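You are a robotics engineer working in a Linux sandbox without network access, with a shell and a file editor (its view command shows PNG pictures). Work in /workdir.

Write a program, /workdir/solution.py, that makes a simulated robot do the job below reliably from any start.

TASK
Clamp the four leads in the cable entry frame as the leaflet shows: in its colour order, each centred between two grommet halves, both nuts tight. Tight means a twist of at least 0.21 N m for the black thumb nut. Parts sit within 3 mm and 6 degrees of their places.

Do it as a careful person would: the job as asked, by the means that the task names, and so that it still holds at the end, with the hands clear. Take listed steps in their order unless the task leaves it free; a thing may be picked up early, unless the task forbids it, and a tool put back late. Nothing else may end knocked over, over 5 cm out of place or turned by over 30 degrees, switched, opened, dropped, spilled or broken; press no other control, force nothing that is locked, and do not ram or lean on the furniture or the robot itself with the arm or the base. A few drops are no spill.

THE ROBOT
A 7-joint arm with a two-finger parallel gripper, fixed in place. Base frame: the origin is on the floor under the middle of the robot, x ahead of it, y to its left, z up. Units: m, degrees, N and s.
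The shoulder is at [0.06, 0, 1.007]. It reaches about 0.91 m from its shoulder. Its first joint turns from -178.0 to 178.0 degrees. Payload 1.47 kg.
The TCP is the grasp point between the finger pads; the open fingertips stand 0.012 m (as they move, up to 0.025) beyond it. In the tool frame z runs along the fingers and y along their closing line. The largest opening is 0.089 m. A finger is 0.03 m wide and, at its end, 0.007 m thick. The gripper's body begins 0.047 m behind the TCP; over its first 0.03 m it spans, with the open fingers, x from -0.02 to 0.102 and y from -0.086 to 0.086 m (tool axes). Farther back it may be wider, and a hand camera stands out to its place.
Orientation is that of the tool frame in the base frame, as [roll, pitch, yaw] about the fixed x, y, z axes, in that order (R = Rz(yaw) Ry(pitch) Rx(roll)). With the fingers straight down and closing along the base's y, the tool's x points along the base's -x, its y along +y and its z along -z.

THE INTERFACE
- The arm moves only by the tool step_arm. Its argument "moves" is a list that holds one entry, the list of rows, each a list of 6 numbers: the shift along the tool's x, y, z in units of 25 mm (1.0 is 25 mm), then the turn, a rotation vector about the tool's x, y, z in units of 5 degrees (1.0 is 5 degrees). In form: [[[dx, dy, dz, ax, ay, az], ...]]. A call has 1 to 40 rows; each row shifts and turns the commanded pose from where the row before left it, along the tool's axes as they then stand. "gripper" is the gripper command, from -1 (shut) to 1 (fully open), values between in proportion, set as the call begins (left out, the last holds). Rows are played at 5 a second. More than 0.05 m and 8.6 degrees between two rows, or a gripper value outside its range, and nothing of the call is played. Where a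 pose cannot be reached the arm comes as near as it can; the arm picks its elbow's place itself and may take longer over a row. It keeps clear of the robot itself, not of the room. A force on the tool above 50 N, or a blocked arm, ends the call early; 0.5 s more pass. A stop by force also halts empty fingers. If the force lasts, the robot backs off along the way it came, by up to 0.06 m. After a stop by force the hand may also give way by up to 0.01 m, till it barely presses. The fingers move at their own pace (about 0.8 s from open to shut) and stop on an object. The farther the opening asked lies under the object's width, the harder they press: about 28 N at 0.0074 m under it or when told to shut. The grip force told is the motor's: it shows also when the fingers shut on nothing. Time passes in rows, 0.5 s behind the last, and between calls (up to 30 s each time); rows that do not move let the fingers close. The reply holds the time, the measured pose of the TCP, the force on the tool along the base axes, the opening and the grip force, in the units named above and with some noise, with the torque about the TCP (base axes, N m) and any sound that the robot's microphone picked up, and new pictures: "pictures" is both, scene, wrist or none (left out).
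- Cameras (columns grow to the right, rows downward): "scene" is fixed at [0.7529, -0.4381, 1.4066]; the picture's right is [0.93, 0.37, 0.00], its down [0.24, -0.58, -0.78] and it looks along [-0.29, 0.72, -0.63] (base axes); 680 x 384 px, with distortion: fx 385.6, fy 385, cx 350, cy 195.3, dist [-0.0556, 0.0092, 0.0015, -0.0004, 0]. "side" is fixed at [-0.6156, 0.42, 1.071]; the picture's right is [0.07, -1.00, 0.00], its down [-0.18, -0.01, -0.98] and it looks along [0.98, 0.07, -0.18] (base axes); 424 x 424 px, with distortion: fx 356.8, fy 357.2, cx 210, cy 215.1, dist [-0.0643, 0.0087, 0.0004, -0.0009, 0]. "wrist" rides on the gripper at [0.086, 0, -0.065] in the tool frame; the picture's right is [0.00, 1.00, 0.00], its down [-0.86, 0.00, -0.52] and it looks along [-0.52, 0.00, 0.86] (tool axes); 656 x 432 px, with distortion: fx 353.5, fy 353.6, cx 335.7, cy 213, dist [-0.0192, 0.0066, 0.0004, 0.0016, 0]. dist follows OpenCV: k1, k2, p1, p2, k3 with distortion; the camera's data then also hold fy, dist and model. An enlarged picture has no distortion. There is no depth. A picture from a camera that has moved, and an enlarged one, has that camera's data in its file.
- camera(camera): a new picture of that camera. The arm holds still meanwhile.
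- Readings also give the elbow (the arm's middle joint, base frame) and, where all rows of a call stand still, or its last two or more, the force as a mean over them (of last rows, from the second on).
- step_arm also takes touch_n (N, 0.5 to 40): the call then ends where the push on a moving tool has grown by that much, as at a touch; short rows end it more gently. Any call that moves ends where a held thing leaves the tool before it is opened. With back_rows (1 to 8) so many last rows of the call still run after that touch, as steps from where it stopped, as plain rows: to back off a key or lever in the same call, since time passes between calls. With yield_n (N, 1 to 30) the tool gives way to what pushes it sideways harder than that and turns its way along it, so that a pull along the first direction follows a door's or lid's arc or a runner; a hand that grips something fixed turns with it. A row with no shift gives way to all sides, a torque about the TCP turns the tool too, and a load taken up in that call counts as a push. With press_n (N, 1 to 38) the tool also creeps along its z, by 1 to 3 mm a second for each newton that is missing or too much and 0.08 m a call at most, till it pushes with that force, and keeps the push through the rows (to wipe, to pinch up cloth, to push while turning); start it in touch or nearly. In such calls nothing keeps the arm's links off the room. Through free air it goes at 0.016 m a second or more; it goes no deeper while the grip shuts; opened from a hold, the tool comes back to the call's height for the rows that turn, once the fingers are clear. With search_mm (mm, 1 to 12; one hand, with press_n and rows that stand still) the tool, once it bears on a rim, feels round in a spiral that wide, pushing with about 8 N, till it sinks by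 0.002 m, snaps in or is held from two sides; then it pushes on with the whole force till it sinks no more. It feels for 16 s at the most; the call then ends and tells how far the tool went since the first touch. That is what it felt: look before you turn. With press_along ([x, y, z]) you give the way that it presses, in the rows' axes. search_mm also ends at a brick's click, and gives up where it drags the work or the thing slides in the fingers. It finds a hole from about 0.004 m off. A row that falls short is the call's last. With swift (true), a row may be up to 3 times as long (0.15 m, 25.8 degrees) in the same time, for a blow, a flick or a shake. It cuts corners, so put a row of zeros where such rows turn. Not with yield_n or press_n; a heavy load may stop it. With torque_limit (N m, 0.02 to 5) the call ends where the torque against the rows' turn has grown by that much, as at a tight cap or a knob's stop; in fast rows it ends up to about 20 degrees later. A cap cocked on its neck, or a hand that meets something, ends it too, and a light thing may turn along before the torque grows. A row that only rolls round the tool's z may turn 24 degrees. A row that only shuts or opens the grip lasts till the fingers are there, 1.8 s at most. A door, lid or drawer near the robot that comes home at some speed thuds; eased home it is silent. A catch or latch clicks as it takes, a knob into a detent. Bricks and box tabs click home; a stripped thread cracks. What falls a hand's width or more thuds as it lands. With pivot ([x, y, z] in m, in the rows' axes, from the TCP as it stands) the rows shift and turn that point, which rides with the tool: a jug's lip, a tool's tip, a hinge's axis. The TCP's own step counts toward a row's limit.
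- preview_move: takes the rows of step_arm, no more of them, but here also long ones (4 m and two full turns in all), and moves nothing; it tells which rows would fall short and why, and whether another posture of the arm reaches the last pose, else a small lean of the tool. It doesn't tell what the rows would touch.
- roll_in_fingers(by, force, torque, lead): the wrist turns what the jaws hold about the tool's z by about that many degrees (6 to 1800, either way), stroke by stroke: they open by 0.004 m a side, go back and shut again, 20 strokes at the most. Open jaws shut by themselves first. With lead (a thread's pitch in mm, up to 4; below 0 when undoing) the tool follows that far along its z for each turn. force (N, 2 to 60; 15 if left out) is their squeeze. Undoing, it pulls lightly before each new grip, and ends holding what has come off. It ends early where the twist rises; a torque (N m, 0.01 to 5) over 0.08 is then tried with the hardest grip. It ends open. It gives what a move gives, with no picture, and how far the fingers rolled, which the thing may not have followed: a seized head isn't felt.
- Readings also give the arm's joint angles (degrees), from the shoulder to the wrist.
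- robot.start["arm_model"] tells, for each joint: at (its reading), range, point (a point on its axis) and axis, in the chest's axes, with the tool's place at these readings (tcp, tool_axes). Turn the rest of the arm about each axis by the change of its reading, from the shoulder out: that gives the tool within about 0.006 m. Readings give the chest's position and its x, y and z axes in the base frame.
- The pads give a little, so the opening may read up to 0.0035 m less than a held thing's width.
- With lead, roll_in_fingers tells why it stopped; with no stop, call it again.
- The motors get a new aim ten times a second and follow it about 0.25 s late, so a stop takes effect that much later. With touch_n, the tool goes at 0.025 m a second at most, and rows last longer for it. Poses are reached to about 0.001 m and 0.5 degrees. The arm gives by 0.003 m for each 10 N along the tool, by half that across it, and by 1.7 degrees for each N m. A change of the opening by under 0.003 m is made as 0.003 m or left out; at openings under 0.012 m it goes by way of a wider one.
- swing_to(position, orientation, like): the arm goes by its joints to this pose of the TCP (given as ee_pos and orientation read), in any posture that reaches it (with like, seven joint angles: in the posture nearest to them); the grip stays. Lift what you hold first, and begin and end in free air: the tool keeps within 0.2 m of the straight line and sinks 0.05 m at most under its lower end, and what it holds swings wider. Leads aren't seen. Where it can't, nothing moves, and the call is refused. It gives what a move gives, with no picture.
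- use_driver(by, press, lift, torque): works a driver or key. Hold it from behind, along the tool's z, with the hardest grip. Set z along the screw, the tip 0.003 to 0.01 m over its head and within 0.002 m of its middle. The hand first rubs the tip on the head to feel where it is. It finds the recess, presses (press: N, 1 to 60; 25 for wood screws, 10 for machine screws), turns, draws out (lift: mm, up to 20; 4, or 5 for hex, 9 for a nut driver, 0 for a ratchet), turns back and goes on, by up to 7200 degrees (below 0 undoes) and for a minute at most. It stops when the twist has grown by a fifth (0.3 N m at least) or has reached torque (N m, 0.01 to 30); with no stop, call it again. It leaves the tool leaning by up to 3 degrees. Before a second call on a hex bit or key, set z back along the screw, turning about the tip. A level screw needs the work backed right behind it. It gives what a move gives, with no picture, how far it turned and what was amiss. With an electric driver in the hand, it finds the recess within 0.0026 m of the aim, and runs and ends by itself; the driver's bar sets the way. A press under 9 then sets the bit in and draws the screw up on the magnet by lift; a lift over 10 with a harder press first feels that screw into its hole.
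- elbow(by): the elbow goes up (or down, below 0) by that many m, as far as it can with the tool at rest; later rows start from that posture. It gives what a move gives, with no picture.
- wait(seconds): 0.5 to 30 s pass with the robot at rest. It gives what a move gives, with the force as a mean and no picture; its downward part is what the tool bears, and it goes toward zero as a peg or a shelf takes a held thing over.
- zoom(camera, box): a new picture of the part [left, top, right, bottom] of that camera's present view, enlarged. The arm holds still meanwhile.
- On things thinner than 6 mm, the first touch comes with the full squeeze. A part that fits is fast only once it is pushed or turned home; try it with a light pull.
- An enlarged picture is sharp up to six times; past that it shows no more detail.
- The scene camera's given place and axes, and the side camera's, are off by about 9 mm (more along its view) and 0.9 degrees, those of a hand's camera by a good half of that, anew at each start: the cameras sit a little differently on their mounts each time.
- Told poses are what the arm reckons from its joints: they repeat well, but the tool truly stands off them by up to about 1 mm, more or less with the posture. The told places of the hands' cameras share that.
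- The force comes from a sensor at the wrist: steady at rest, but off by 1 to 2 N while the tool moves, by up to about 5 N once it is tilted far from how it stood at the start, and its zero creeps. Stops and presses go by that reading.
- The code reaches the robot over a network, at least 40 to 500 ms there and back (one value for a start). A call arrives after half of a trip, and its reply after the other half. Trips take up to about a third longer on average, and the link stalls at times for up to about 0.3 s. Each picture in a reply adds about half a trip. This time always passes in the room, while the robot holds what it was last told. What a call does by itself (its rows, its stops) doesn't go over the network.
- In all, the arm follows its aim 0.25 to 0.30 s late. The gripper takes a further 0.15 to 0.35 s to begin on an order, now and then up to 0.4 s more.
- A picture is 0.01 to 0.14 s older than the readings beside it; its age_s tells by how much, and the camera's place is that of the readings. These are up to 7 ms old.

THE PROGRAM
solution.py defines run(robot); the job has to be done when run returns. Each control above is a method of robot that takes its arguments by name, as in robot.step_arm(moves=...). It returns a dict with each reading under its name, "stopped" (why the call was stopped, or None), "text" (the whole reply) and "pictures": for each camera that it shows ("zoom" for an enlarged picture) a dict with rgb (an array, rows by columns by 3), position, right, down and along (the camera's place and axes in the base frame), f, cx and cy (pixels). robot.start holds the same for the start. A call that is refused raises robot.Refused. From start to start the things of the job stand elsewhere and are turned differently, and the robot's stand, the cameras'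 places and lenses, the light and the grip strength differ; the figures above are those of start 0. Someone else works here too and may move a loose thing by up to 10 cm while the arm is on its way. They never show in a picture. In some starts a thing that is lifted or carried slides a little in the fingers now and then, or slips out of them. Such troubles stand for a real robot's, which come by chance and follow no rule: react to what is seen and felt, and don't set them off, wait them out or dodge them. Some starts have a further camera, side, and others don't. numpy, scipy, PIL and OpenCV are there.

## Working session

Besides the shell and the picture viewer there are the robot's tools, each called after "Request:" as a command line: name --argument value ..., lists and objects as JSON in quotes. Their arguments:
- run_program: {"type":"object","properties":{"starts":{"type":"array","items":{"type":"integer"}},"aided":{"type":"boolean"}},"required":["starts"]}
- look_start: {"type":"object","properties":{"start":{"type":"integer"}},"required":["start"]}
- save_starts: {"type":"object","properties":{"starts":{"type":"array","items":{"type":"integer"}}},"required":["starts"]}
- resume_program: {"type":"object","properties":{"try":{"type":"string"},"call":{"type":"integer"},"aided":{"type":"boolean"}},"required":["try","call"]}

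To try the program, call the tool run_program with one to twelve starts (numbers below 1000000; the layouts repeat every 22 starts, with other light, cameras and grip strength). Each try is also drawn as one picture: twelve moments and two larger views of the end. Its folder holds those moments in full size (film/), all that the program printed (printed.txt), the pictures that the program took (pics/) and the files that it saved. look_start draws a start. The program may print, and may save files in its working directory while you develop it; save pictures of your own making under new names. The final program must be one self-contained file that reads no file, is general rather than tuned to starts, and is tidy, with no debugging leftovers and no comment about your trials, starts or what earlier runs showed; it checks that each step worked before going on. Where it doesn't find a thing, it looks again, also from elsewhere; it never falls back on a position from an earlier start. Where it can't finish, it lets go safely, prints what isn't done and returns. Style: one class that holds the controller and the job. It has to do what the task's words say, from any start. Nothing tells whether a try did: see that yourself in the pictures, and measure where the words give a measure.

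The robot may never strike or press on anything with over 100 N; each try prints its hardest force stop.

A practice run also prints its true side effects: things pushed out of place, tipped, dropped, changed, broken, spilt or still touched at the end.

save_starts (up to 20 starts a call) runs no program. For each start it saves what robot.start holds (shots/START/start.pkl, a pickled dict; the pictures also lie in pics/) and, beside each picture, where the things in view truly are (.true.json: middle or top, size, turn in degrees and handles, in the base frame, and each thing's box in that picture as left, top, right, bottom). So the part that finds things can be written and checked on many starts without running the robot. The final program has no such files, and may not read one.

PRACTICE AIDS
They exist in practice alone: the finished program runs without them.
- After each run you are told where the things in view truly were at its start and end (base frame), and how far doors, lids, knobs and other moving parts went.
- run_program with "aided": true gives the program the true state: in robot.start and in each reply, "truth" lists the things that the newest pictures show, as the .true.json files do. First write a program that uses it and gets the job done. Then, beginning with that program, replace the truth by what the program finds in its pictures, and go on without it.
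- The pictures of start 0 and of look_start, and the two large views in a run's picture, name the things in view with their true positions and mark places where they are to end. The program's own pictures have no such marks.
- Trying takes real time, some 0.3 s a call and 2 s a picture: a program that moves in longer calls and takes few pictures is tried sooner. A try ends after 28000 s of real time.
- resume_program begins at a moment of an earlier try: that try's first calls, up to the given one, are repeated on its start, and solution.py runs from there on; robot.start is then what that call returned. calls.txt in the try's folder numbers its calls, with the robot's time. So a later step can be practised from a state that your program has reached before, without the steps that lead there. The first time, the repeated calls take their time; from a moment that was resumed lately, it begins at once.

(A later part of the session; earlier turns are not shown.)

```bash
cd /workdir && cat src/geo.py src/kin.py src/models.py
```

```text
import contextlib
import functools
import itertools
from types import SimpleNamespace as Record

import cv2
import numpy as np
from scipy.spatial import ConvexHull
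from scipy.spatial.transform import Rotation

MM = 0.001
X, Y, Z = np.eye(3)
GRAIN = 4.0             # the least contrast that counts as an edge


# ---------------------------------------------------------------- poses

def unit(v):
    return v / np.maximum(np.linalg.norm(v, axis=-1, keepdims=True), 1e-12)


def spin(axis, degrees):
    return Rotation.from_rotvec(np.radians(degrees) * unit(np.asarray(axis, float))).as_matrix()


def pose(at=(0, 0, 0), axes=np.eye(3)):
    T = np.eye(4)
    T[:3, :3], T[:3, 3] = axes, at
    return T


def turned(axis, degrees):
    return pose(axes=spin(axis, degrees))


def lifted(T, by):
    return pose(by * Z) @ T


def inverse(T):
    return pose(-T[:3, :3].T @ T[:3, 3], T[:3, :3].T)


def carry(T, points):
    return np.asarray(points) @ T[:3, :3].T + T[:3, 3]


def nudged(T, d):
    """T shifted by d[:3] and turned by d[3:] (radians) about its origin, along the outer axes."""
    return pose(T[:3, 3] + d[:3], Rotation.from_rotvec(d[3:]).as_matrix() @ T[:3, :3])


def offset(A, B):
    """The nudge that takes pose A to pose B."""
    return np.r_[B[:3, 3] - A[:3, 3], Rotation.from_matrix(B[:3, :3] @ A[:3, :3].T).as_rotvec()]


def apart(A, B):
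    """Distance (m) and angle (degrees) between two poses."""
    d = offset(A, B)
    return np.linalg.norm(d[:3]), np.degrees(np.linalg.norm(d[3:]))


def angle(a, b):
    return np.degrees(np.arccos(np.clip(unit(a) @ unit(b), -1, 1)))


def heading(v):
    return np.degrees(np.arctan2(v[1], v[0]))


# ---------------------------------------------------------------- shapes

def solid(corners, smooth=0.0):
    """A convex body from its corners (mm). Edges flatter than `smooth` degrees show only in outline.

    An edge is a row of its two ends, the normals of its two faces and whether it is smooth."""
    corners = np.asarray(corners, float) * MM
    hull = ConvexHull(corners)
    planes = hull.equations
    edges = []
    for i, others in enumerate(hull.neighbors):
        for k, j in enumerate(others):
            bend = planes[i, :3] @ planes[j, :3]
            if j > i and bend < 0.99999:
                a, b = corners[np.delete(hull.simplices[i], k)]
                edges.append(np.r_[a, b, planes[i, :3], planes[j, :3], bend > np.cos(np.radians(smooth))])
    _, first = np.unique(np.round(planes, 6), axis=0, return_index=True)
    middle = (corners.min(0) + corners.max(0)) / 2
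    return Record(corners=corners, planes=planes[first], edges=np.array(edges), middle=middle,
                  radius=np.linalg.norm(corners - middle, axis=1).max())


def block(low, high, bevel=0.0):
    """A box between two corners (mm), with bevelled edges."""
    middle, half = np.add(low, high) / 2, np.abs(np.subtract(high, low)) / 2
    signs = np.array(list(itertools.product((-1, 1), repeat=3)))
    return solid([middle + s * (half - bevel * (1 - keep)) for s in signs for keep in np.eye(3)])


def plate(low, high, radius):
    """A box between two corners (mm), with the edges along y rounded."""
    middle, half = np.add(low, high) / 2, np.abs(np.subtract(high, low)) / 2
    signs = np.array(list(itertools.product((-1, 1), repeat=3)))
    return solid([middle + s * (half - radius * np.array([1 - np.cos(a), 0, 1 - np.sin(a)]))
                  for s in signs for a in np.linspace(0, np.pi / 2, 5)], smooth=25)


def lathe(profile, at=(0, 0, 0), axes=np.eye(3), sides=36):
    """A convex body of revolution about z from (radius, z) pairs (mm)."""
    rings = np.vstack([circle(r, (0, 0, z), sides) for r, z in profile])
    return solid(rings @ np.transpose(axes) + at, smooth=360 / sides + 8)


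def circle(radius, at, sides=36):
    a = np.linspace(0, 2 * np.pi, sides, endpoint=False)
    return np.c_[radius * np.cos(a), radius * np.sin(a), np.zeros(sides)] + at


def drawn(points, face, closed=True):
    """The edges of a line (mm) that lies on a face with the given normal."""
    a = np.asarray(points, float) * MM
    edges = np.c_[a, np.roll(a, -1, axis=0), np.tile(face, (len(a), 2)), np.zeros(len(a))]
    return edges if closed else edges[:-1]


def distance(points, solids):
    """How far the points lie outside the nearest of the solids; below zero inside."""
    out = np.full(len(points), np.inf)
    for s in solids:
        out = np.minimum(out, (points @ s.planes[:, :3].T + s.planes[:, 3]).max(1))
    return out


def pieces(edges, length):
    """The edges cut into short pieces: each piece's edge and two ends."""
    counts = np.ceil(np.linalg.norm(edges[:, 3:6] - edges[:, 0:3], axis=1) / length + 1e-6).astype(int)
    index = np.repeat(np.arange(len(edges)), counts)
    step = (edges[index, 3:6] - edges[index, 0:3]) / counts[index, None]
    first = edges[index, 0:3] + step * (np.arange(len(index)) - (np.cumsum(counts) - counts)[index])[:, None]
    return index, first, first + step


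def shape(solids, lines=(), cut=None, grain=2.5 * MM):
    """A body made of solids and drawn lines, without the edges that are buried or that `cut` takes away."""
    edges = list(lines)
    for s in solids:
        index, a, b = pieces(s.edges, 0.6 * MM)
        keep = distance((a + b) / 2, [o for o in solids if o is not s]) > 0.02 * MM
        if cut:
            keep &= ~cut((a + b) / 2 / MM)
        joined = keep[1:] & keep[:-1] & (index[1:] == index[:-1])
        begins, ends = keep & ~np.r_[False, joined], keep & ~np.r_[joined, False]
        edges.append(np.c_[a[begins], b[ends], s.edges[index[begins], 6:]])
    corners = np.vstack([s.corners for s in solids])
    points = np.vstack([corners] + [pieces(s.edges, grain)[1] for s in solids])
    _, first = np.unique(np.round(points / grain * 1.5), axis=0, return_index=True)
    return Record(solids=solids, edges=np.vstack(edges), corners=corners, points=points[first], riders=[],
                  low=corners.min(0), high=corners.max(0), radius=np.linalg.norm(corners, axis=1).max())


def squeezed(form, axis, ratio):
    """The shape, shortened a little along one of its own axes."""
    k = 1 + (ratio - 1) * np.abs(axis)
    solids = [solid(s.corners * k / MM) for s in form.solids]
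    return Record(**{**vars(form), "solids": solids, "edges": form.edges * np.r_[k, k, np.ones(7)]})


def riders(form, T):
    """The bodies that sit on a shape and move with it."""
    return [(other, T @ U) for other, U in form.riders]


def assembled(form):
    """One shape of a shape and all that sits on it."""
    solids, edges = list(form.solids), [form.edges]
    for other, T in form.riders:
        R, e = T[:3, :3].T, other.edges
        solids += [Record(planes=s.planes @ inverse(T), middle=carry(T, s.middle), radius=s.radius) for s in other.solids]
        edges.append(np.c_[carry(T, e[:, 0:3]), carry(T, e[:, 3:6]), e[:, 6:9] @ R, e[:, 9:12] @ R, e[:, 12]])
    return Record(solids=solids, edges=np.vstack(edges), riders=[])


def depths(eye, sights, bodies, margin=0.0):
    """How far from the eye each line of sight first meets one of the bodies, given as (shape, pose)."""
    out = np.full(len(sights), np.inf)
    for form, T in bodies:
        e, ways = carry(inverse(T), eye), sights @ T[:3, :3]
        for s in form.solids:
            to_middle = s.middle - e
            near = np.flatnonzero(to_middle @ to_middle - (ways @ to_middle) ** 2 < (s.radius + MM) ** 2)
            if len(near):
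                rate = ways[near] @ s.planes[:, :3].T + 1e-12
                t = (margin - s.planes[:, :3] @ e - s.planes[:, 3]) / rate
                enter, leave = np.where(rate < 0, t, 0).max(1), np.where(rate > 0, t, np.inf).min(1)
                out[near] = np.minimum(out[near], np.where(enter < leave, enter, np.inf))
    return out


def hidden(points, eye, bodies, margin):
    return depths(eye, unit(points - eye), bodies, margin) < np.linalg.norm(points - eye, axis=1)


def lowest(bodies):
    return min(carry(T, form.corners)[:, 2].min() for form, T in bodies)


def clearance(form, T, bodies, enough=20 * MM):
    """The least distance, up to `enough`, between a shape and the bodies; below zero where they overlap."""
    least = enough
    for other, U in bodies:
        if np.linalg.norm(T[:3, 3] - U[:3, 3]) < form.radius + other.radius + enough:
            for a, b, between in ((form, other, inverse(U) @ T), (other, form, inverse(T) @ U)):
                p = carry(between, a.points)
                p = p[np.all((p > b.low - enough) & (p < b.high + enough), axis=1)]
                if len(p):
                    least = min(least, distance(p, b.solids).min())
    return least


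# ---------------------------------------------------------------- pictures

def project(view, points):
    p = carry(inverse(view.pose), points)
    return view.f * p[..., :2] / np.maximum(p[..., 2:], 1e-3) + view.centre


def rays(view, pixels):
    p = (np.asarray(pixels, float) - view.centre) / view.f
    return np.concatenate([p, np.ones_like(p[..., :1])], -1) @ view.pose[:3, :3].T


def inside(view, pixels, border=0):
    size = np.array(view.image.shape[1::-1])
    return np.all((pixels >= border) & (pixels <= size - 1 - border), axis=-1)


def sample(image, pixels):
    p = np.asarray(pixels, np.float32)
    flat = p.reshape(len(p), -1, 2)
    values = cv2.remap(image, flat, None, cv2.INTER_LINEAR, borderMode=cv2.BORDER_REPLICATE)
    return values.reshape(p.shape[:-1] + image.shape[2:])


def edge_points(view, form, T, covers=(), spacing=5.0):
    """Points on the edges of a shape that the view should show, with the edges' normals in the picture."""
    eye = carry(inverse(T), view.pose[:3, 3])
    e = form.edges
    sight = eye - (e[:, 0:3] + e[:, 3:6]) / 2
    first, second = np.sum(sight * e[:, 6:9], 1) > 0, np.sum(sight * e[:, 9:12], 1) > 0
    index = np.flatnonzero((first != second) | first & (e[:, 12] == 0))
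    a, b = project(view, carry(T, e[index, 0:3])), project(view, carry(T, e[index, 3:6]))
    length = np.minimum(np.linalg.norm(b - a, axis=1), 3000)
    ends = np.cumsum(length)
    stations = np.arange(spacing / 2, length.sum() - 1e-6, spacing)
    k = np.searchsorted(ends, stations)
    part = 1 - (ends[k] - stations) / length[k]
    index = index[k]
    world = carry(T, e[index, 0:3] + part[:, None] * (e[index, 3:6] - e[index, 0:3]))
    pixel = project(view, world)
    keep = inside(view, pixel, 4)
    keep[keep] = ~hidden(world[keep], view.pose[:3, 3], [(form, T)], -0.1 * MM)
    keep[keep] = ~hidden(world[keep], view.pose[:3, 3], [*covers, *view.covers, *riders(form, T)], 0.4 * MM)
    normal = unit(b - a)[k] @ [[0, 1], [-1, 0]]
    return Record(world=world[keep], pixel=pixel[keep], normal=normal[keep])


def edge_peaks(view, marks, reach):
    """Sub-pixel places and weights of the contrast peaks that lie across each edge point."""
    across = marks.pixel[:, None] + np.arange(-reach - 2, reach + 3)[None, :, None] * marks.normal[:, None]
    along = marks.normal[:, None] @ [[0, 1], [-1, 0]]
    strips = sum(sample(view.image, across + t * along) for t in (-2, -1, 0, 1, 2)) / 5
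    contrast = np.linalg.norm(strips[:, 2:] - strips[:, :-2], axis=2)
    left, mid, right = contrast[:, :-2], contrast[:, 1:-1], contrast[:, 2:]
    peak = (mid > left) & (mid >= right) & (mid > GRAIN)
    peak &= mid > 0.35 * cv2.dilate(contrast, np.ones((1, 7), np.uint8))[:, 1:-1]
    shift = 0.5 * (left - right) / np.minimum(left - 2 * mid + right, -1e-6)
    return np.arange(-reach, reach + 1) + np.clip(shift, -0.5, 0.5), peak * mid / (mid + 3 * GRAIN)


def match(view, marks, blur):
    """A soft choice among the peaks near each edge point: how far it lies off, and how sure it is."""
    if not len(marks.pixel):
        return np.zeros(0), np.zeros(0)
    place, weight = edge_peaks(view, marks, int(2.5 * blur) + 1)
    weight = weight * np.exp(-0.5 * (place / blur) ** 2)
    total = weight.sum(1)
    return (weight * place).sum(1) / np.maximum(total, 1e-9), total / (total + 0.25)


def pixel_rates(view, marks, origin):
    """How far edge points move along their normals for a nudge of their body about the origin."""
    p = carry(inverse(view.pose), marks.world)
    g = np.c_[marks.normal, -np.sum(marks.normal * p[:, :2], 1) / p[:, 2]] * view.f / p[:, 2:]
    g = g @ view.pose[:3, :3].T
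    return np.c_[g, np.cross(marks.world - origin, g)]


# ---------------------------------------------------------------- the arm's geometry

def read_chain(start):
    """The joint axes and the tool's pose at one set of joint readings, in the base frame."""
    model = start["arm_model"]
    chest = pose(start["chest position"], Rotation.from_matrix(np.transpose(start["chest axes"])).as_matrix())
    tool = pose(model["tcp"], Rotation.from_matrix(np.transpose(model["tool_axes"])).as_matrix())
    axes = unit(np.array(model["axis"]) @ chest[:3, :3].T)
    return Record(at=np.array(model["at"]), range=np.array(model["range"]), tool=chest @ tool, axes=axes,
                  points=carry(chest, model["point"]), shoulder=carry(chest, model["point"][0]))


def forward(chain, joints):
    """The tool's pose, and each joint's point and axis, at these joint angles."""
    turns = Rotation.from_rotvec(chain.axes * np.radians(joints - chain.at)[:, None]).as_matrix()
    R, t = np.eye(3), np.zeros(3)
    points, axes = np.empty((7, 3)), np.empty((7, 3))
    for i, (turn, point) in enumerate(zip(turns, chain.points)):
        points[i], axes[i] = R @ point + t, R @ chain.axes[i]
        R = R @ turn
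        t = points[i] - R @ point
    return pose(t, R) @ chain.tool, points, axes


def fingers_down(yaw):
    """Tool axes with the fingers straight down and the camera towards this heading."""
    return spin(Z, yaw) @ np.diag([1.0, -1.0, -1.0])


def posture(chain, T):
    """Joint angles for a tool pose, well inside their ranges, with the elbow up and the wrist bent; or None."""
    out = T[:3, 3] - chain.shoulder
    roll = (heading(out) - heading(T[:3, 0] - T[2, 0] * T[:3, 2] / min(T[2, 2] - 1, -0.1)) + 180) % 360 - 180
    q = np.array([heading(out), 10, 0, 100, 0, 60, roll], float)
    keep_straight = np.diag([0, 0, 1, 0, 0.3, 0, 0]) * 1e-6
    for _ in range(25):
        tool, points, axes = forward(chain, q)
        miss = offset(tool, T) * [1, 1, 1, 0.3, 0.3, 0.3]
        J = np.vstack([np.cross(axes, tool[:3, 3] - points).T, 0.3 * axes.T])
        step = np.degrees(np.linalg.solve(J.T @ J + keep_straight + 1e-8 * np.eye(7),
                                          J.T @ miss - keep_straight @ np.radians(q)))
        q += step * min(1, 25 / max(np.abs(step).max(), 1e-9))
        if q[3] < 10:
            return None
        if np.abs(step).max() < 0.05:
            break
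    q[6] = (q[6] + 180) % 360 - 180
    free = np.all(q > chain.range[:, 0] + 8) and np.all(q < chain.range[:, 1] - 5)
    easy = q[1] > -38 and abs(q[2]) < 45 and q[3] > 24 and abs(q[5]) > 10
    return q if free and easy and np.linalg.norm(miss) < 0.3 * MM else None


# ---------------------------------------------------------------- the things (mm, in their own axes)

SLOTS = (-72, -24, 24, 72)
STUDS = (-101, 101)
RIBS, RIB_TOP = (-70, 70), 15.0
LEDGES = ([("tray", (x, y, RIB_TOP)) for y in (35, 22, 48) for x in RIBS]
          + [("rack", (x, y, 18)) for x in (0, -50, 50) for y in (-34, 34)])
RAIL_TOP, POST_TOP, STUD_TOP = 20.0, 56.0, 84.0
LEAFLET_LEAN = 60.5
SIDES = (-1, 1)


def frame_shape():
    """The label lies at negative x and y."""
    solids = [block((-125, -38, 0), (125, 38, 8.55), 2), block((-112, -17, 5), (112, 17, RAIL_TOP), 1)]
    solids += [block((x - 6, -10, 15), (x + 6, 10, POST_TOP), 2) for x in (-48, 0, 48)]
    for x in STUDS:
        solids += [block((x - 11, -10, 15), (x + 11, 10, POST_TOP), 2),
                   lathe([(4, POST_TOP - 1), (4, STUD_TOP - 2.3), (3, STUD_TOP)], (x, 0, 0))]
    return shape(solids, [drawn([(-97, -34, 8.8), (-47, -34, 8.8), (-47, -22, 8.8), (-97, -22, 8.8)], Z)])


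@functools.cache
def label_shape():
    return shape([block((-97, -34, 8), (-47, -22, 8.8))])


@functools.cache
def apron_shape():
    """The room that the leads take up on either side of the frame."""
    return shape([block((-85, -90, 0), (85, 90, 30))], grain=6 * MM)


def half_shape(groove):
    """The groove runs along y, on top; four ears embrace the frame's posts."""
    ears = [block((a * 16.6, b * 10.6, -9), (a * 21.5, b * 17, 9), 0.6) for a in SIDES for b in SIDES]
    arc = np.linspace(0, np.pi, 13)
    lines = [drawn([(a * groove, -17, 9), (a * groove, 17, 9)], Z, False) for a in SIDES]
    lines += [drawn(np.c_[groove * np.cos(arc), np.full(13, b * 17), 9 - groove * np.sin(arc)], b * Y, False)
              for b in SIDES]
    return shape([block((-17.6, -17, -9), (17.6, 17, 9), 0.4)] + ears, lines,
                 cut=lambda p: np.hypot(p[:, 0], p[:, 2] - 9) < groove)


def lead_shape(r):
    """The lead runs along y: a cable of this radius with a ribbed boot and a plug at either end."""
    solids = [lathe([(r, -45), (r, 45)], axes=spin(X, 90), sides=24)]
    for end in SIDES:
        for profile in ([(0.1, 44), (1.1, 46), (0.2, 48.2)], [(0.3, 48), (1.9, 50), (1.1, 52.2)],
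                        [(1.2, 52), (2.45, 55), (2.45, 70.3)], [(2.5, 70.1), (3, 70.5), (3, 81.1), (2.3, 81.5)],
                        [(1, 81), (1, 86)]):
            solids.append(lathe(np.add(profile, (r, 0)), axes=spin(X, 90 * end), sides=24))
    return shape(solids)


def tray_shape():
    solids = [block((-125, -62.5, 0), (125, 62.5, 5.5), 0.8)]
    solids += [block((x - 4, 13, 3), (x + 4, 56, RIB_TOP), 1) for x in RIBS]
    for x in (-90, -35):
        solids += [lathe([(r, low), (r, high - 1), (r - 1, high)], (x, -32.5, 0), sides=18)
                   for r, low, high in ((6, 3, 15), (3, 14, 24))]
    return shape(solids)


def rack_shape():
    solids = [block((-100, -38, 0), (100, 38, 6), 0.8)]
    for y in (-34, 34):
        solids.append(block((-100, y - 4, 3), (100, y + 4, 18), 0.8))
        solids += [block((x + s * 7, y - 4.2, 15), (x + s * 12.5, y + 4.2, 28), 0.8)
                   for x in (-75, -25, 25, 75) for s in SIDES]
    return shape(solids)


def leaflet_shape():
    """The origin is the middle of the lower edge; the sheet leans back towards y."""
    lean = spin(X, LEAFLET_LEAN)
    rules = [[(x, 9, 0), (x, 270, 0)] for x in (-200, -67, 67, 200)]
    rules += [[(-200, y, 0), (200, y, 0)] for y in (9, 96, 184, 270)]
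    board = solid(np.array(list(itertools.product((-210, 210), (0, 300), (-3, 0)))) @ lean.T)
    return shape([board], [drawn(np.array(rule) @ lean.T, lean[:, 2], False) for rule in rules], grain=6 * MM)


def bar_shape():
    holes = [drawn(circle(4.6, (x, 0, 5.9 * s)), s * Z) for x in STUDS for s in SIDES]
    return shape([block((-111.85, -14.9, -5.85), (111.85, 14.9, 5.85))], holes)


def washer_shape():
    return shape([lathe([(10.5, -1.25), (10.5, 1.25)])], [drawn(circle(4.3, (0, 0, 1.25 * s)), s * Z) for s in SIDES])


def nut_shape():
    """The origin is the middle of the knurled head; the hub is below it."""
    return shape([lathe([(14.3, -5), (14.3, 5)]), lathe([(8, -9), (8, -4)])],
                 [drawn(circle(4.3, (0, 0, 5)), Z), drawn(circle(4.3, (0, 0, -9)), -Z)])
```

```bash
cd /workdir && cat src/hand.py src/vision.py
```

```text
# ---------------------------------------------------------------- the hand (mm, in the tool's axes)

OPEN = 89 * MM
CAMERA = pose((0.086, 0, -0.065), spin(Y, -31.15) @ np.column_stack([Y, -X, Z]))


def fingertip(gap):
    """How far the fingertips stand beyond the TCP at this opening."""
    return (np.sqrt(55 ** 2 - (gap / MM / 2 - 9) ** 2) - 29.75) * MM


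def finger_shape(gap):
    """The pads and the ends of the fingers, exact enough to calibrate the camera on."""
    g, tip = gap / MM / 2, fingertip(gap) / MM
    solids = [plate((-15.9, s * (g + 2.05), tip - 45), (15.9, s * (g + 7.05), tip), 3.8) for s in SIDES]
    solids += [plate((-14.8, s * g, tip - 38.5), (14.8, s * (g + 2.04), tip - 1.25), 3.15) for s in SIDES]
    return shape(solids, cut=lambda p: (p[:, 2] < tip - 29) & (np.abs(p[:, 1]) > g + 0.5))


@functools.cache
def jaw_shape(millimetres):
    """The room that the fingers and their links take up."""
    g, tip = millimetres / 2, fingertip(millimetres * MM) / MM
    solids = []
    for s in SIDES:
        solids += [plate((-16, s * g, tip - 42), (16, s * (g + 7), tip), 3.8),
                   block((-9, s * (g + 6), tip - 40), (9, s * (g + 13.5), tip - 12)),
                   solid([(a * x, s * y, z) for a in SIDES for x, z, ys in
                          ((14, tip - 29, (g + 5, g + 22)), (20, -47, (g, g + 42)), (20, -80, (5, g + 42))) for y in ys])]
    return shape(solids)


@functools.cache
def wrist_shape():
    """The room that the hand's body, its camera and the wrist take up."""
    return shape([block((-20, -45, -80), (20, 45, -47)), block((-42, -52, -175), (42, 52, -77), 8),
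                  block((68, -24, -95), (106, 24, -45), 6), block((30, -20, -160), (95, 20, -85), 6),
                  block((-72, -22, -170), (-30, 22, -105), 4), lathe([(50, -340), (50, -160)], sides=12)], grain=8 * MM)


def jaws(gap):
    return jaw_shape(round(gap / MM))


# ---------------------------------------------------------------- seeing

# Each tint's log ratios of red and of blue to green and its log brightness, all against the bench's,
# then their spreads.
TINTS = {
    "bench": (0.0, 0.0, -0.1, 0.035, 0.07, 0.45),
    "grey": (-0.09, 0.2, -0.3, 0.04, 0.06, 0.5),
    "paper": (-0.02, 0.17, 0.15, 0.04, 0.06, 0.3),
    "slate": (-0.22, 0.38, -0.6, 0.07, 0.09, 0.5),
    "blue": (-0.8, 1.0, -0.9, 0.3, 0.3, 0.5),
    "black": (-0.02, 0.15, -1.8, 0.12, 0.18, 0.35),
    "brass": (0.22, -0.85, -0.6, 0.1, 0.3, 0.45),
    "yellow": (0.15, -1.2, -0.2, 0.1, 0.3, 0.45),
    "orange": (0.75, -0.6, -0.3, 0.2, 0.3, 0.45),
    "green": (-1.2, -0.55, -0.8, 0.4, 0.25, 0.5),
}


def make_view(picture, position, mount, gap):
    """A picture of the wrist camera, taken with the TCP at this position."""
    axes = Rotation.from_matrix(np.column_stack([picture[k] for k in ("right", "down", "along")])).as_matrix()
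    tool = pose(position, axes @ CAMERA[:3, :3].T)
    rgb = np.asarray(picture["rgb"], np.float32)
    return Record(rgb=rgb, image=cv2.GaussianBlur(16 * np.sqrt(rgb + 4), (0, 0), 0.7), tool=tool, pose=tool @ mount,
                  f=picture["f"], centre=np.array([picture["cx"], picture["cy"]]) - 0.5, gap=gap,
                  covers=[(jaws(gap), tool)])


def hue_and_light(rgb):
    logs = np.log(cv2.GaussianBlur(rgb, (0, 0), 0.7) + 6)
    return logs[..., ::2] - logs[..., 1:2], logs.mean(2)


def bench_hue(pictures):
    """The commonest pale warm hue."""
    hues = np.vstack([hue[light > 4] for hue, light in (hue_and_light(rgb[::3, ::3]) for rgb in pictures)])
    counts, red, blue = np.histogram2d(*hues.T, bins=60, range=((-0.1, 0.3), (-0.6, -0.08)))
    i, j = np.unravel_index(cv2.GaussianBlur(counts, (0, 0), 2).argmax(), counts.shape)
    return np.array([red[i:i + 2].mean(), blue[j:j + 2].mean()], np.float32)


def add_tints(view, bench):
    """Gives the view, for each tint, a map of how likely each pixel is to have it."""
    hue, light = hue_and_light(view.rgb)
    hue = hue - bench
    plain = np.linalg.norm(hue, axis=2) < 0.07
    plain &= light > np.percentile(light, 90) - 0.8
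    light = light - (np.median(light[plain]) if plain.mean() > 0.02 else np.percentile(light, 90))
    features = np.dstack([hue, light])
    odds = {name: (1 + np.sum(((features - np.float32(t[:3])) / np.float32(t[3:])) ** 2, 2) / 6) ** -4.5
            / float(np.prod(t[3:])) ** 0.5 for name, t in TINTS.items()}
    total = sum(odds.values()) + 0.002
    view.tints = {name: odds[name] / total for name in odds}
    view.tints["grey"] = view.tints["paper"] = view.tints["white"] = view.tints["grey"] + view.tints["paper"]
    view.tints["brass"] = view.tints["yellow"] = view.tints["brass"] + view.tints["yellow"]
    view.tints["neutral"] = view.tints["black"] + view.tints["grey"]
    return view


def silhouette(view, bodies, grow=0):
    """The pixels that the bodies take up, and those within `grow` pixels of them."""
    mask = np.zeros(view.image.shape[:2], np.uint8)
    for form, T in bodies:
        for s in form.solids:
            pixels = np.clip(project(view, carry(T, s.corners)), -4000, 4000)
            hull = cv2.convexHull(np.round(8 * pixels).astype(np.int32))
            cv2.fillConvexPoly(mask, hull, 1, shift=3)
            if grow:
                cv2.polylines(mask, [hull], True, 1, 2 * int(grow), shift=3)
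    return mask > 0


def scale(view, T):
    """Pixels for each mm at the place of T."""
    return view.f * MM / np.linalg.norm(T[:3, 3] - view.pose[:3, 3])


def fit(views, form, T, spread, blurs, covers=(), axes=np.eye(3), slack=0.5 * MM):
    """The pose near T at which the shape's edges lie best on those in the views.

    `spread` tells how far off T may be (mm and degrees, along `axes`). `blurs` (mm) narrow the choice of
    edges round by round. Each of several views may stand off its told place a little."""
    basis = np.kron(np.eye(2), axes)
    prior = basis @ np.diag(np.r_[np.multiply(spread[:3], MM), np.radians(spread[3:])] ** -2.0) @ basis.T
    firmness = (slack if len(views) > 1 else 1e-6) ** -2
    shifts, guess = np.zeros((len(views), 3)), T
    for blur in blurs:
        H, g, terms = prior.copy(), prior @ offset(T, guess), []
        for view, shift in zip(views, shifts):
            U = pose(shift) @ T
            pixels = max(blur * scale(view, T), 1.0)
            marks = edge_points(view, form, U, covers, max(3.0, min(pixels, 8.0)))
            gap, sure = match(view, marks, pixels)
            J = pixel_rates(view, marks, U[:3, 3])
            weighted = J.T * sure / (1 + pixels ** 2 / 2)
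            A, b = weighted @ J, weighted @ gap * 1.3
            K, c = np.linalg.inv(A[:3, :3] + firmness * np.eye(3)), b[:3] - firmness * shift
            H += A - A[:, :3] @ K @ A[:3]
            g += b - A[:, :3] @ K @ c
            terms.append((K, c, A[:3]))
        step = np.linalg.solve(H, g)
        for shift, (K, c, A) in zip(shifts, terms):
            shift += K @ (c - A @ step)
        T = nudged(T, step)
    return T


def support(views, form, T, covers=(), blur=0.4):
    """The share of the shape's edges that the views bear out: of all, and of those that face the worst way."""
    sure, rates = [], []
    for view in views:
        marks = edge_points(view, form, T, covers, 3.0)
        sure.append(match(view, marks, max(blur * scale(view, T), 1.0))[1])
        rates.append(unit(pixel_rates(view, marks, T[:3, 3])[:, :3])[:, :2])
    sure, rates = np.concatenate(sure), np.vstack(rates)
    worst = np.linalg.eigvals(np.linalg.solve(rates.T @ rates + 3 * np.eye(2), rates.T * sure @ rates)).real.min()
    return sure.sum() / (len(sure) + 5), worst


def fill(views, form, T, tint, covers=()):
    """How much of what shows of the shape has the tint, less how much of the strip around it has.

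    Where most of either is covered, the little that shows counts for less."""
    totals = np.zeros((2, 3))
    for view in views:
        others, eye = [*covers, *view.covers, *riders(form, T)], view.pose[:3, 3]
        within = np.argwhere(silhouette(view, [(form, T)]))
        stride = 1 + len(within) // 400
        sights = unit(rays(view, within[::stride, ::-1]))
        shown = within[::stride][depths(eye, sights, [(form, T)]) < depths(eye, sights, others, 0.3 * MM)]
        strip = silhouette(view, [(form, T)], 2 + 3 * scale(view, T)) & ~silhouette(view, [(form, T)], 1)
        bare = strip & ~silhouette(view, others, 1)
        totals += [(stride * view.tints[tint][tuple(shown.T)].sum(), stride * len(shown), 0.35 * len(within)),
                   (view.tints[tint][bare].sum(), bare.sum(), 0.6 * strip.sum())]
    share = totals[:, 0] / (totals[:, 1:].max(1) + 10)
    return share[0] - 0.7 * share[1]


def plan_view(views, tints, low, size, cell, z, covers):
    """Maps of the tints on the level z, from the corner `low` on, without what the bodies cover."""
    level = np.array([[cell, 0, low[0]], [0, cell, low[1]], [0, 0, z]])
    sums = np.zeros((size[1], size[0], len(tints) + 1), np.float32)
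    for view in views:
        K = np.array([[view.f, 0, view.centre[0]], [0, view.f, view.centre[1]], [0, 0, 1]])
        to_picture = K @ view.pose[:3, :3].T @ (level - np.outer(view.pose[:3, 3], Z))
        rows, columns = np.indices(view.image.shape[:2], np.float32)
        steep = np.maximum(-unit(rays(view, np.dstack([columns, rows])[::8, ::8]))[..., 2], 0) ** 8
        weight = cv2.resize(steep.astype(np.float32), view.image.shape[1::-1]) * ~silhouette(view, view.covers, 2)
        free = ~silhouette(view, covers, 2)
        layers = np.dstack([view.tints[t] * weight * free for t in tints] + [weight * (0.02 + 0.98 * free)])
        sums += cv2.warpPerspective(layers.astype(np.float32), to_picture, size,
                                    flags=cv2.INTER_LINEAR | cv2.WARP_INVERSE_MAP)
    return {t: sums[..., i] / (sums[..., -1] + 1e-4) for i, t in enumerate(tints)}


def sightings(views, sort, z, area, covers, most, faintest):
    """The poses on the level z, within the area's outline, at which the marks of a kind show best."""
    marks, headings, cell = sort.marks, sort.headings, sort.cell
    margin = max(np.linalg.norm(points, axis=1).max() for _, _, points in marks) * MM + 2 * cell
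    low, (n, m) = area.min(0) - margin, ((np.ptp(area, axis=0) + 2 * margin) / cell + 2).astype(int).tolist()
    maps = plan_view(views, list({tint: 0 for tint, _, _ in marks}), low, (n, m), cell, z, covers)
    within = cv2.fillConvexPoly(np.zeros((m, n), np.uint8), np.int32((area - low) / cell), 1)
    rows, columns = np.nonzero(within * cv2.dilate(maps[marks[0][0]], np.ones((5, 5), np.uint8)) > 0.4)
    places, index = low + cell * np.c_[columns, rows], rows * n + columns
    scores = np.zeros((len(index), len(headings)), np.float32)
    for k, yaw in enumerate(headings):
        for tint, weight, points in marks:
            steps = np.round(points @ spin(Z, yaw)[:2, :2].T * MM / cell).astype(int) @ [1, n]
            scores[:, k] += weight * maps[tint].ravel()[index[:, None] + steps].mean(1)
    found, best = [], scores.max(1, initial=0)
    while len(found) < most and best.max(initial=0) > faintest:
        i = best.argmax()
        found.append((best[i], pose((*places[i], z), spin(Z, headings[scores[i].argmax()]))))
        best[np.linalg.norm(places - places[i], axis=1) < max(18 * MM, margin / 3)] = 0
    return found


def patch(x, y, step=6.0):
    """Points that fill the box between these pairs of bounds."""
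    return np.array(list(itertools.product(*(np.linspace(*b, 2 + int((b[1] - b[0]) / step)) for b in (x, y)))))


def border(x, y, step=8.0):
    points = patch((-x, x), (-y, y), step)
    return points[(np.abs(points) > [x - 0.1, y - 0.1]).any(1)]


def ring(radius):
    return circle(radius, (0, 0, 0), 14)[:, :2]


def calibrate(views):
    """The camera's true place on the hand, from pictures of the open fingers, and how well they bear it out."""
    form = finger_shape(views[0].gap)
    fixed = [Record(**{**vars(view), "pose": CAMERA, "covers": []}) for view in views]
    shifts = np.array(list(itertools.product(range(-18, 19, 2), range(-18, 19, 2), range(-30, 31, 2))))
    shifts, contrast = shifts @ CAMERA[:3, :3].T * MM, 0
    for view in fixed:
        marks, bare = edge_points(view, form, LEVEL, spacing=8), np.float32(~silhouette(view, [(form, LEVEL)]))
        outward = sum(s * sample(bare, marks.pixel + 3 * s * marks.normal).ravel() for s in SIDES)
        grey, pixels = cv2.GaussianBlur(view.image.mean(2), (0, 0), 4), project(view, marks.world + shifts[:, None])
        contrast += sum(s * sample(grey, pixels + 8 * s * marks.normal) for s in SIDES) @ outward
    results = []
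    for shift in shifts[np.argsort(-contrast)[:8]]:
        T = fit(fixed, form, pose(shift), (3, 3, 3, 0.01, 0.01, 0.01), (1.5, 1.5, 1, 1), slack=1e-6)
        T = fit(fixed, form, T, (2, 2, 2, 1, 1, 1), (1, 0.7, 0.5, 0.4, 0.3, 0.2, 0.2, *[0.1] * 5), slack=1e-6)
        results.append((inverse(T) @ CAMERA, support(fixed, form, T, blur=0.15)[0]))
    return max(results, key=lambda result: result[1])


# ---------------------------------------------------------------- finding things

PARTS = ("half", "lead", "bar", "washer", "nut")
LEAD_COLOURS = ("orange", "yellow", "green", "white")
HIGH_LEVELS = np.array([24, 36, 48, 60, 72]) * MM
LEVEL, OVER, ACROSS = np.eye(4), turned(X, 180), turned(Z, 90)


def kind(name, forms, tint, count, marks, headings, cell, levels, rests, spread, tumbles=()):
    """How to know a kind of thing.

    Its `marks` are sought at these headings, on a map with cells of this size, at these levels (mm) above the
    bench. `rests` are the ways it mostly lies, against the pattern's pose, and `tumbles` the ways it may be turned
    after a fall."""
    return Record(name=name, role=name.split()[-1], forms=forms, tint=tint, count=count,
                  marks=[(tint, *m) if len(m) == 2 else m for m in marks], headings=headings, cell=cell * MM,
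                  levels=np.multiply(levels, MM), rests=rests, spread=spread, tumbles=tumbles)


def catalogue():
    def lowered(mm, T=LEVEL):
        return pose((0, 0, -mm * MM)) @ T

    def all_round(axis, tilts, step, end=360):
        return [turned(Z, yaw) @ turned(axis, tilt) for tilt in tilts for yaw in range(0, end, step)]

    both_ways, disc = [LEVEL, turned(Z, 180)], np.vstack([ring(7), ring(12)])
    flat, loose = (6, 6, 0.3, 0.05, 0.05, 4), (6, 6, 8, 10, 10, 10)
    kinds = [
        kind("leaflet", [leaflet_shape()], "paper", 1,
             [(1, patch((-200, 200), (4, 40), 20)), (-1, patch((-200, 200), (-14, -8), 20)),
              (-0.5, np.array([(-226, 2), (226, 2), (-235, 8), (235, 8)]))],
             range(0, 360, 3), 6, [3], [pose((x * MM, y * MM, 0)) for x in (-12, 0, 12) for y in (-8, 0, 8)],
             (15, 15, 0.3, 0.2, 0.05, 4)),
        kind("frame", [frame_shape()], "grey", 1,
             [(1, patch((-118, 118), (-32, 32), 16)), (-0.7, border(134, 48, 16)),
              ("yellow", 0.5, patch((-90, -54), (-30, -26), 12))], range(0, 360, 4), 4, [9], [lowered(9)], flat),
        kind("tray", [tray_shape()], "slate", 1, [(1, patch((-118, 118), (-56, 56), 16)), (-0.7, border(133, 70, 16))],
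             range(0, 180, 4), 4, [5], [lowered(5, T) for T in both_ways], flat),
        kind("rack", [rack_shape()], "slate", 1, [(1.4, patch((-95, 95), (-33, 33), 10)), (-0.7, border(108, 47, 12))],
             range(0, 180, 4), 4, [10], [lowered(10)], flat),
        kind("bar", [bar_shape()], "grey", 1, [(1, patch((-106, 106), (-9, 9), 9)), (-0.8, border(121, 23, 12))],
             range(0, 180, 3), 3, [14], [LEVEL], loose,
             [turned(Y, pitch) @ turned(X, roll) for pitch in (0, 14, -14) for roll in (0, 45, 90, -45)]),
        kind("washer", [washer_shape()], "brass", 2, [(1, ring(7)), (-1, ring(16))], [0], 1.5, [10], [LEVEL],
             (5, 5, 6, 15, 15, 1), [LEVEL, *all_round(X, (30, 65), 45)]),
        kind("nut", [nut_shape()], "black", 2,
             [(tint, *mark) for tint in ("neutral", "black") for mark in ((0.5, disc), (-0.5, ring(22)))], [0], 2, [13],
             [LEVEL], (5, 5, 6, 12, 12, 1), [LEVEL, OVER, *all_round(X, (25, 60, 90, 120, 155), 45)]),
    ]
    for colour, groove in (("blue", 8.2), ("black", 5.6)):
        kinds.append(kind(colour + " half", [half_shape(groove)], colour, 4,
                          [(1, patch((-17, 17), (-14, 14))), (-0.8, border(28, 24))], range(0, 180, 10), 2, [9],
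                          [LEVEL, OVER, ACROSS, ACROSS @ OVER], (5, 5, 4, 6, 6, 12),
                          all_round(X, (0, 30, -30, 90), 30, 180) + all_round(Y, (30, -30, 90), 30, 180)))
    forms = [lead_shape(7.5), lead_shape(5)]
    boots = np.vstack([patch((50 * s, 66 * s)[::s], (-3, 3)) for s in SIDES])
    for colour in LEAD_COLOURS:
        kinds.append(kind(colour + " lead", forms, colour, 1,
                          [(0.7, patch((-38, 38), (-2, 2))), ("black", 0.5, boots), (-0.6, patch((-30, 30), (-15, 15), 31))],
                          range(0, 180, 4), 2, [11, 24], [ACROSS], loose,
                          [turned(X, tilt) for tilt in (0, 15, -15, 30, -30, 50, -50)]))
    return {sort.name: sort for sort in kinds}


def body(thing):
    return thing.form, thing.T


def seeing(views, form, T, most=4):
    """The views that show the shape best."""
    points = carry(T, form.points[::max(1, len(form.points) // 40)])
    worth = []
    for view in views:
        eye = view.pose[:3, 3]
        seen = inside(view, project(view, points), 3) & ~hidden(points, eye, view.covers, 0)
        worth.append(seen.mean() ** 2 * scale(view, T) * max(unit(eye - T[:3, 3])[2], 0) if seen.mean() > 0.2 else 0)
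    return [views[i] for i in np.argsort(worth)[::-1][:most] if worth[i] > 0.15 * max(worth)]


def grade(views, sort, form, T, covers):
    """How well the views bear out a thing at this pose: above 1 it is surely there.

    Of a lead only the cable is coloured. A nut is glossy and may look any shade of grey."""
    tinted = Record(solids=form.solids[:1], riders=[]) if sort.role == "lead" else form
    tints = (sort.tint, "neutral") if sort.role == "nut" else (sort.tint,)
    return support(views, form, T, covers)[0] + max(fill(views, tinted, T, tint, covers) for tint in tints)


def nearby(bodies, form, T, margin=40 * MM):
    return [(f, U) for f, U in bodies if np.linalg.norm(U[:3, 3] - T[:3, 3]) < f.radius + form.radius + margin]


def shows_groove(views, T):
    """Whether the upper face of a grommet half is shaded by its groove rather than plain."""
    x, y = np.meshgrid(np.arange(-13, 14), np.arange(-12, 13, 2), indexing="ij")
    points = carry(T, np.dstack([x, y, np.full(x.shape, 9 * np.sign(T[2, 2]))]) * MM)
    ripples = []
    for view in views:
        pixels = project(view, points)
        if inside(view, pixels).all() and not hidden(points.reshape(-1, 3), view.pose[:3, 3], view.covers, 0).any():
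            shade = np.median(sample(view.image, pixels).mean(2), axis=1)
            ripples.append(np.std(shade - np.polyval(np.polyfit(x[:, 0], shade, 1), x[:, 0])))
    return np.median(ripples) > 2.5 if ripples else T[2, 2] > 0


def upright(role, T):
    """The same pose of a symmetric thing, described with its z as far up as its symmetry allows."""
    if role == "lead":
        return T @ turned(Y, np.degrees(np.arctan2(T[2, 0], T[2, 2])))
    if role in ("bar", "washer") and T[2, 2] < 0:
        T = T @ OVER
    if role == "washer" and angle(T[:3, 2], Z) < 6:
        return pose(T[:3, 3])
    if role in ("washer", "nut"):
        return T @ turned(Z, heading(T[2, :2]))
    return T


def best_fit(views, sort, guesses, covers):
    """The thing of this kind that fits the views best, from guesses (shape, pose)."""
    views, covers = seeing(views, *guesses[0]), nearby(covers, *guesses[0])
    grades = [0]
    size = np.clip(guesses[0][0].radius / (60 * MM), 1, 2)
    for blurs, spare, keep in ((size * np.array([3, 3, 2, 1.5, 1]), guesses[:1], 4),
                               ((1.5, 1, 0.7, 0.5, 0.4, 0.3, 0.3, 0.2), [], 1)):
        if views:
            guesses = spare + [(form, fit(views, form, T, sort.spread, blurs, covers)) for form, T in guesses]
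            grades = [grade(views, sort, form, T, covers) for form, T in guesses]
            guesses = [guesses[i] for i in np.argsort(grades)[::-1][:keep]]
    form, T = guesses[0]
    if sort.role == "half" and views:
        other = fit(views, form, T @ OVER, sort.spread, (0.5, 0.3, 0.2), covers)
        if abs(T[2, 2]) > 0.8:
            T = T if shows_groove(views, T) == (T[2, 2] > 0) else other
        else:
            T = max((T, other), key=lambda U: support(views, form, U, covers)[0])
    return Record(kind=sort, name=sort.name, role=sort.role, form=form, T=upright(sort.role, T), grade=max(grades), seat=None)


def tumbled_fit(views, seen, covers, bench):
    """The thing that fits the views best among all the ways it may have come to lie where it was seen."""
    for _ in range(3):
        place = pose(seen.T[:3, 3], spin(Z, heading(seen.T[:3, 0])))
        guesses = [(seen.form, lifted(T, max(0, bench - lowest([(seen.form, T)]))))
                   for T in (seen.T, *(place @ tumble for tumble in seen.kind.tumbles))]
        seen, before = best_fit(views, seen.kind, guesses, covers), seen
        if seen.grade < before.grade + 0.05:
            break
    return seen


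def covering(things, name):
    """The bodies that may hide a thing of this name; the tray and the rack only lie under others."""
    return [body(t) for t in things if t.role not in ("tray", "rack") or name in ("tray", "rack")]


def sure(thing):
    """Whether a sighting can be trusted; what carries other things shows less of itself."""
    return thing.grade > (0.9 if thing.role in ("tray", "rack") or thing.form.riders else 1.15)


def candidates(views, sort, things, bench, area, anyhow=False, hints=()):
    """The best fits of a kind to the places in the area where its marks show, and to the hinted poses.

    With `anyhow` it may also have tumbled, or lie on top of other things."""
    covers, wanted = covering(things, sort.name), missing(things, sort)
    tumbled = anyhow and sort.role in PARTS
    confusing = [body(t) for t in things if t.kind.tint == sort.tint or t.role in ("lead", "leaflet")]
    label = [(label_shape(), t.T) for t in things if t.role == "frame" and sort.role == "washer"]
    masks = label + (confusing if anyhow else covers)
    most, faintest, weakest = (wanted + 9, 0.1, 0.2) if tumbled else (wanted + 3, 0.25, 0.55)
    seen = [s for z in (*sort.levels, *(HIGH_LEVELS if tumbled else ()))
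            for s in sightings(views, sort, bench + z, area, masks, most, faintest)]
    places = []
    for strength, T in sorted(seen, key=lambda s: -s[0]):
        if strength > weakest * max(s for s, _ in seen) and sum(np.hypot(*(T - U)[:2, 3]) < 25 * MM for U in places) < 2:
            places.append(T)
    fits = [best_fit(views, sort, [(form, T @ rest) for form in sort.forms for rest in sort.rests], covers)
            for T in places[:most]]
    fits += [best_fit(views, sort, [(form, T) for form in sort.forms], covers) for name, T in hints if name == sort.name]
    if not tumbled:
        return fits
    fits = [tumbled_fit(views, t, covers, bench) for t in sorted(fits, key=lambda t: -t.grade)[:wanted + 2]]
    under = [body(t) for t in things if t.role != "leaflet"]
    return [t for t in fits if min(lowest([body(t)]) - bench, clearance(*body(t), under)) < 8 * MM]


def surest(found, things):
    """Those of the sightings that can be trusted and added to the things."""
    new = []
    for thing in sorted(filter(sure, found), key=lambda t: -t.grade):
        if missing(things + new, thing.kind) and not any(same_place(thing, other) for other in things + new):
            new.append(thing)
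    return new


def missing(things, sort):
    return sort.count - sum(t.kind is sort for t in things)


def same_place(thing, other):
    """Whether two sightings cannot both be true."""
    if "tray" in (thing.role, other.role) or "rack" in (thing.role, other.role):
        return False
    return np.linalg.norm(thing.T[:3, 3] - other.T[:3, 3]) < 8 * MM or clearance(*body(thing), [body(other)]) < -4 * MM


def bench_level(views, middle, levels):
    """The one of the levels on which the views agree best about where the bench is bare."""
    places = patch((-0.6, 0.6), (-0.6, 0.6), 0.008) + middle[:2]
    layers = [np.dstack([view.tints["bench"], ~silhouette(view, view.covers, 3)]) for view in views]

    def discord(z):
        pixels = [project(view, np.c_[places, np.full(len(places), z)]) for view in views]
        bare, seen = np.array([sample(layer, p) * inside(view, p)[:, None]
                               for view, layer, p in zip(views, layers, pixels)]).T
        mean = np.sum(seen * bare, 1, keepdims=True) / (seen.sum(1, keepdims=True) + 1e-6)
        return np.average((bare - mean) ** 2, weights=seen)

    return min(levels, key=discord)


def bench_outline(views, level, middle):
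    """The corners of the bench's top."""
    low, cell = middle[:2] - 0.8, 0.008
    bare = plan_view(views, ["bench"], low, (200, 200), cell, level, [])["bench"] > 0.5
    bare = cv2.morphologyEx(bare.astype(np.uint8), cv2.MORPH_OPEN, np.ones((3, 3), np.uint8))
    contours = cv2.findContours(bare, cv2.RETR_EXTERNAL, cv2.CHAIN_APPROX_SIMPLE)[0]
    return np.float32(low + cell * cv2.convexHull(max(contours, key=cv2.contourArea))[:, 0])


def colour_order(view, leaflet):
    """The leads' colours in the leaflet's view from above, from the end with the label on; None if unclear."""
    def share(tint, points):
        points = np.c_[points, np.zeros(len(points))] * MM
        return sample(view.tints[tint], project(view, carry(leaflet @ turned(X, LEAFLET_LEAN), points))[None]).mean()

    readings = []
    for middle, way in itertools.product(patch((130, 140), (42, 52), 1.0), SIDES):
        label = share("yellow", middle + way * np.array([(-36, -11), (-34, -11), (-23, -11), (-21, -11)]))
        lanes = [{colour: share(colour, middle + way * np.array([(0.4 * x, y) for y in (10, 12, 14)]))
                  for colour in LEAD_COLOURS} for x in SLOTS]
        order = max(itertools.permutations(LEAD_COLOURS), key=lambda o: sum(lane[c] for lane, c in zip(lanes, o)))
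        readings.append((min(label, *(lane[colour] for lane, colour in zip(lanes, order))), order))
    clarity, order = max(readings)
    return order if clarity > 0.5 else None
```

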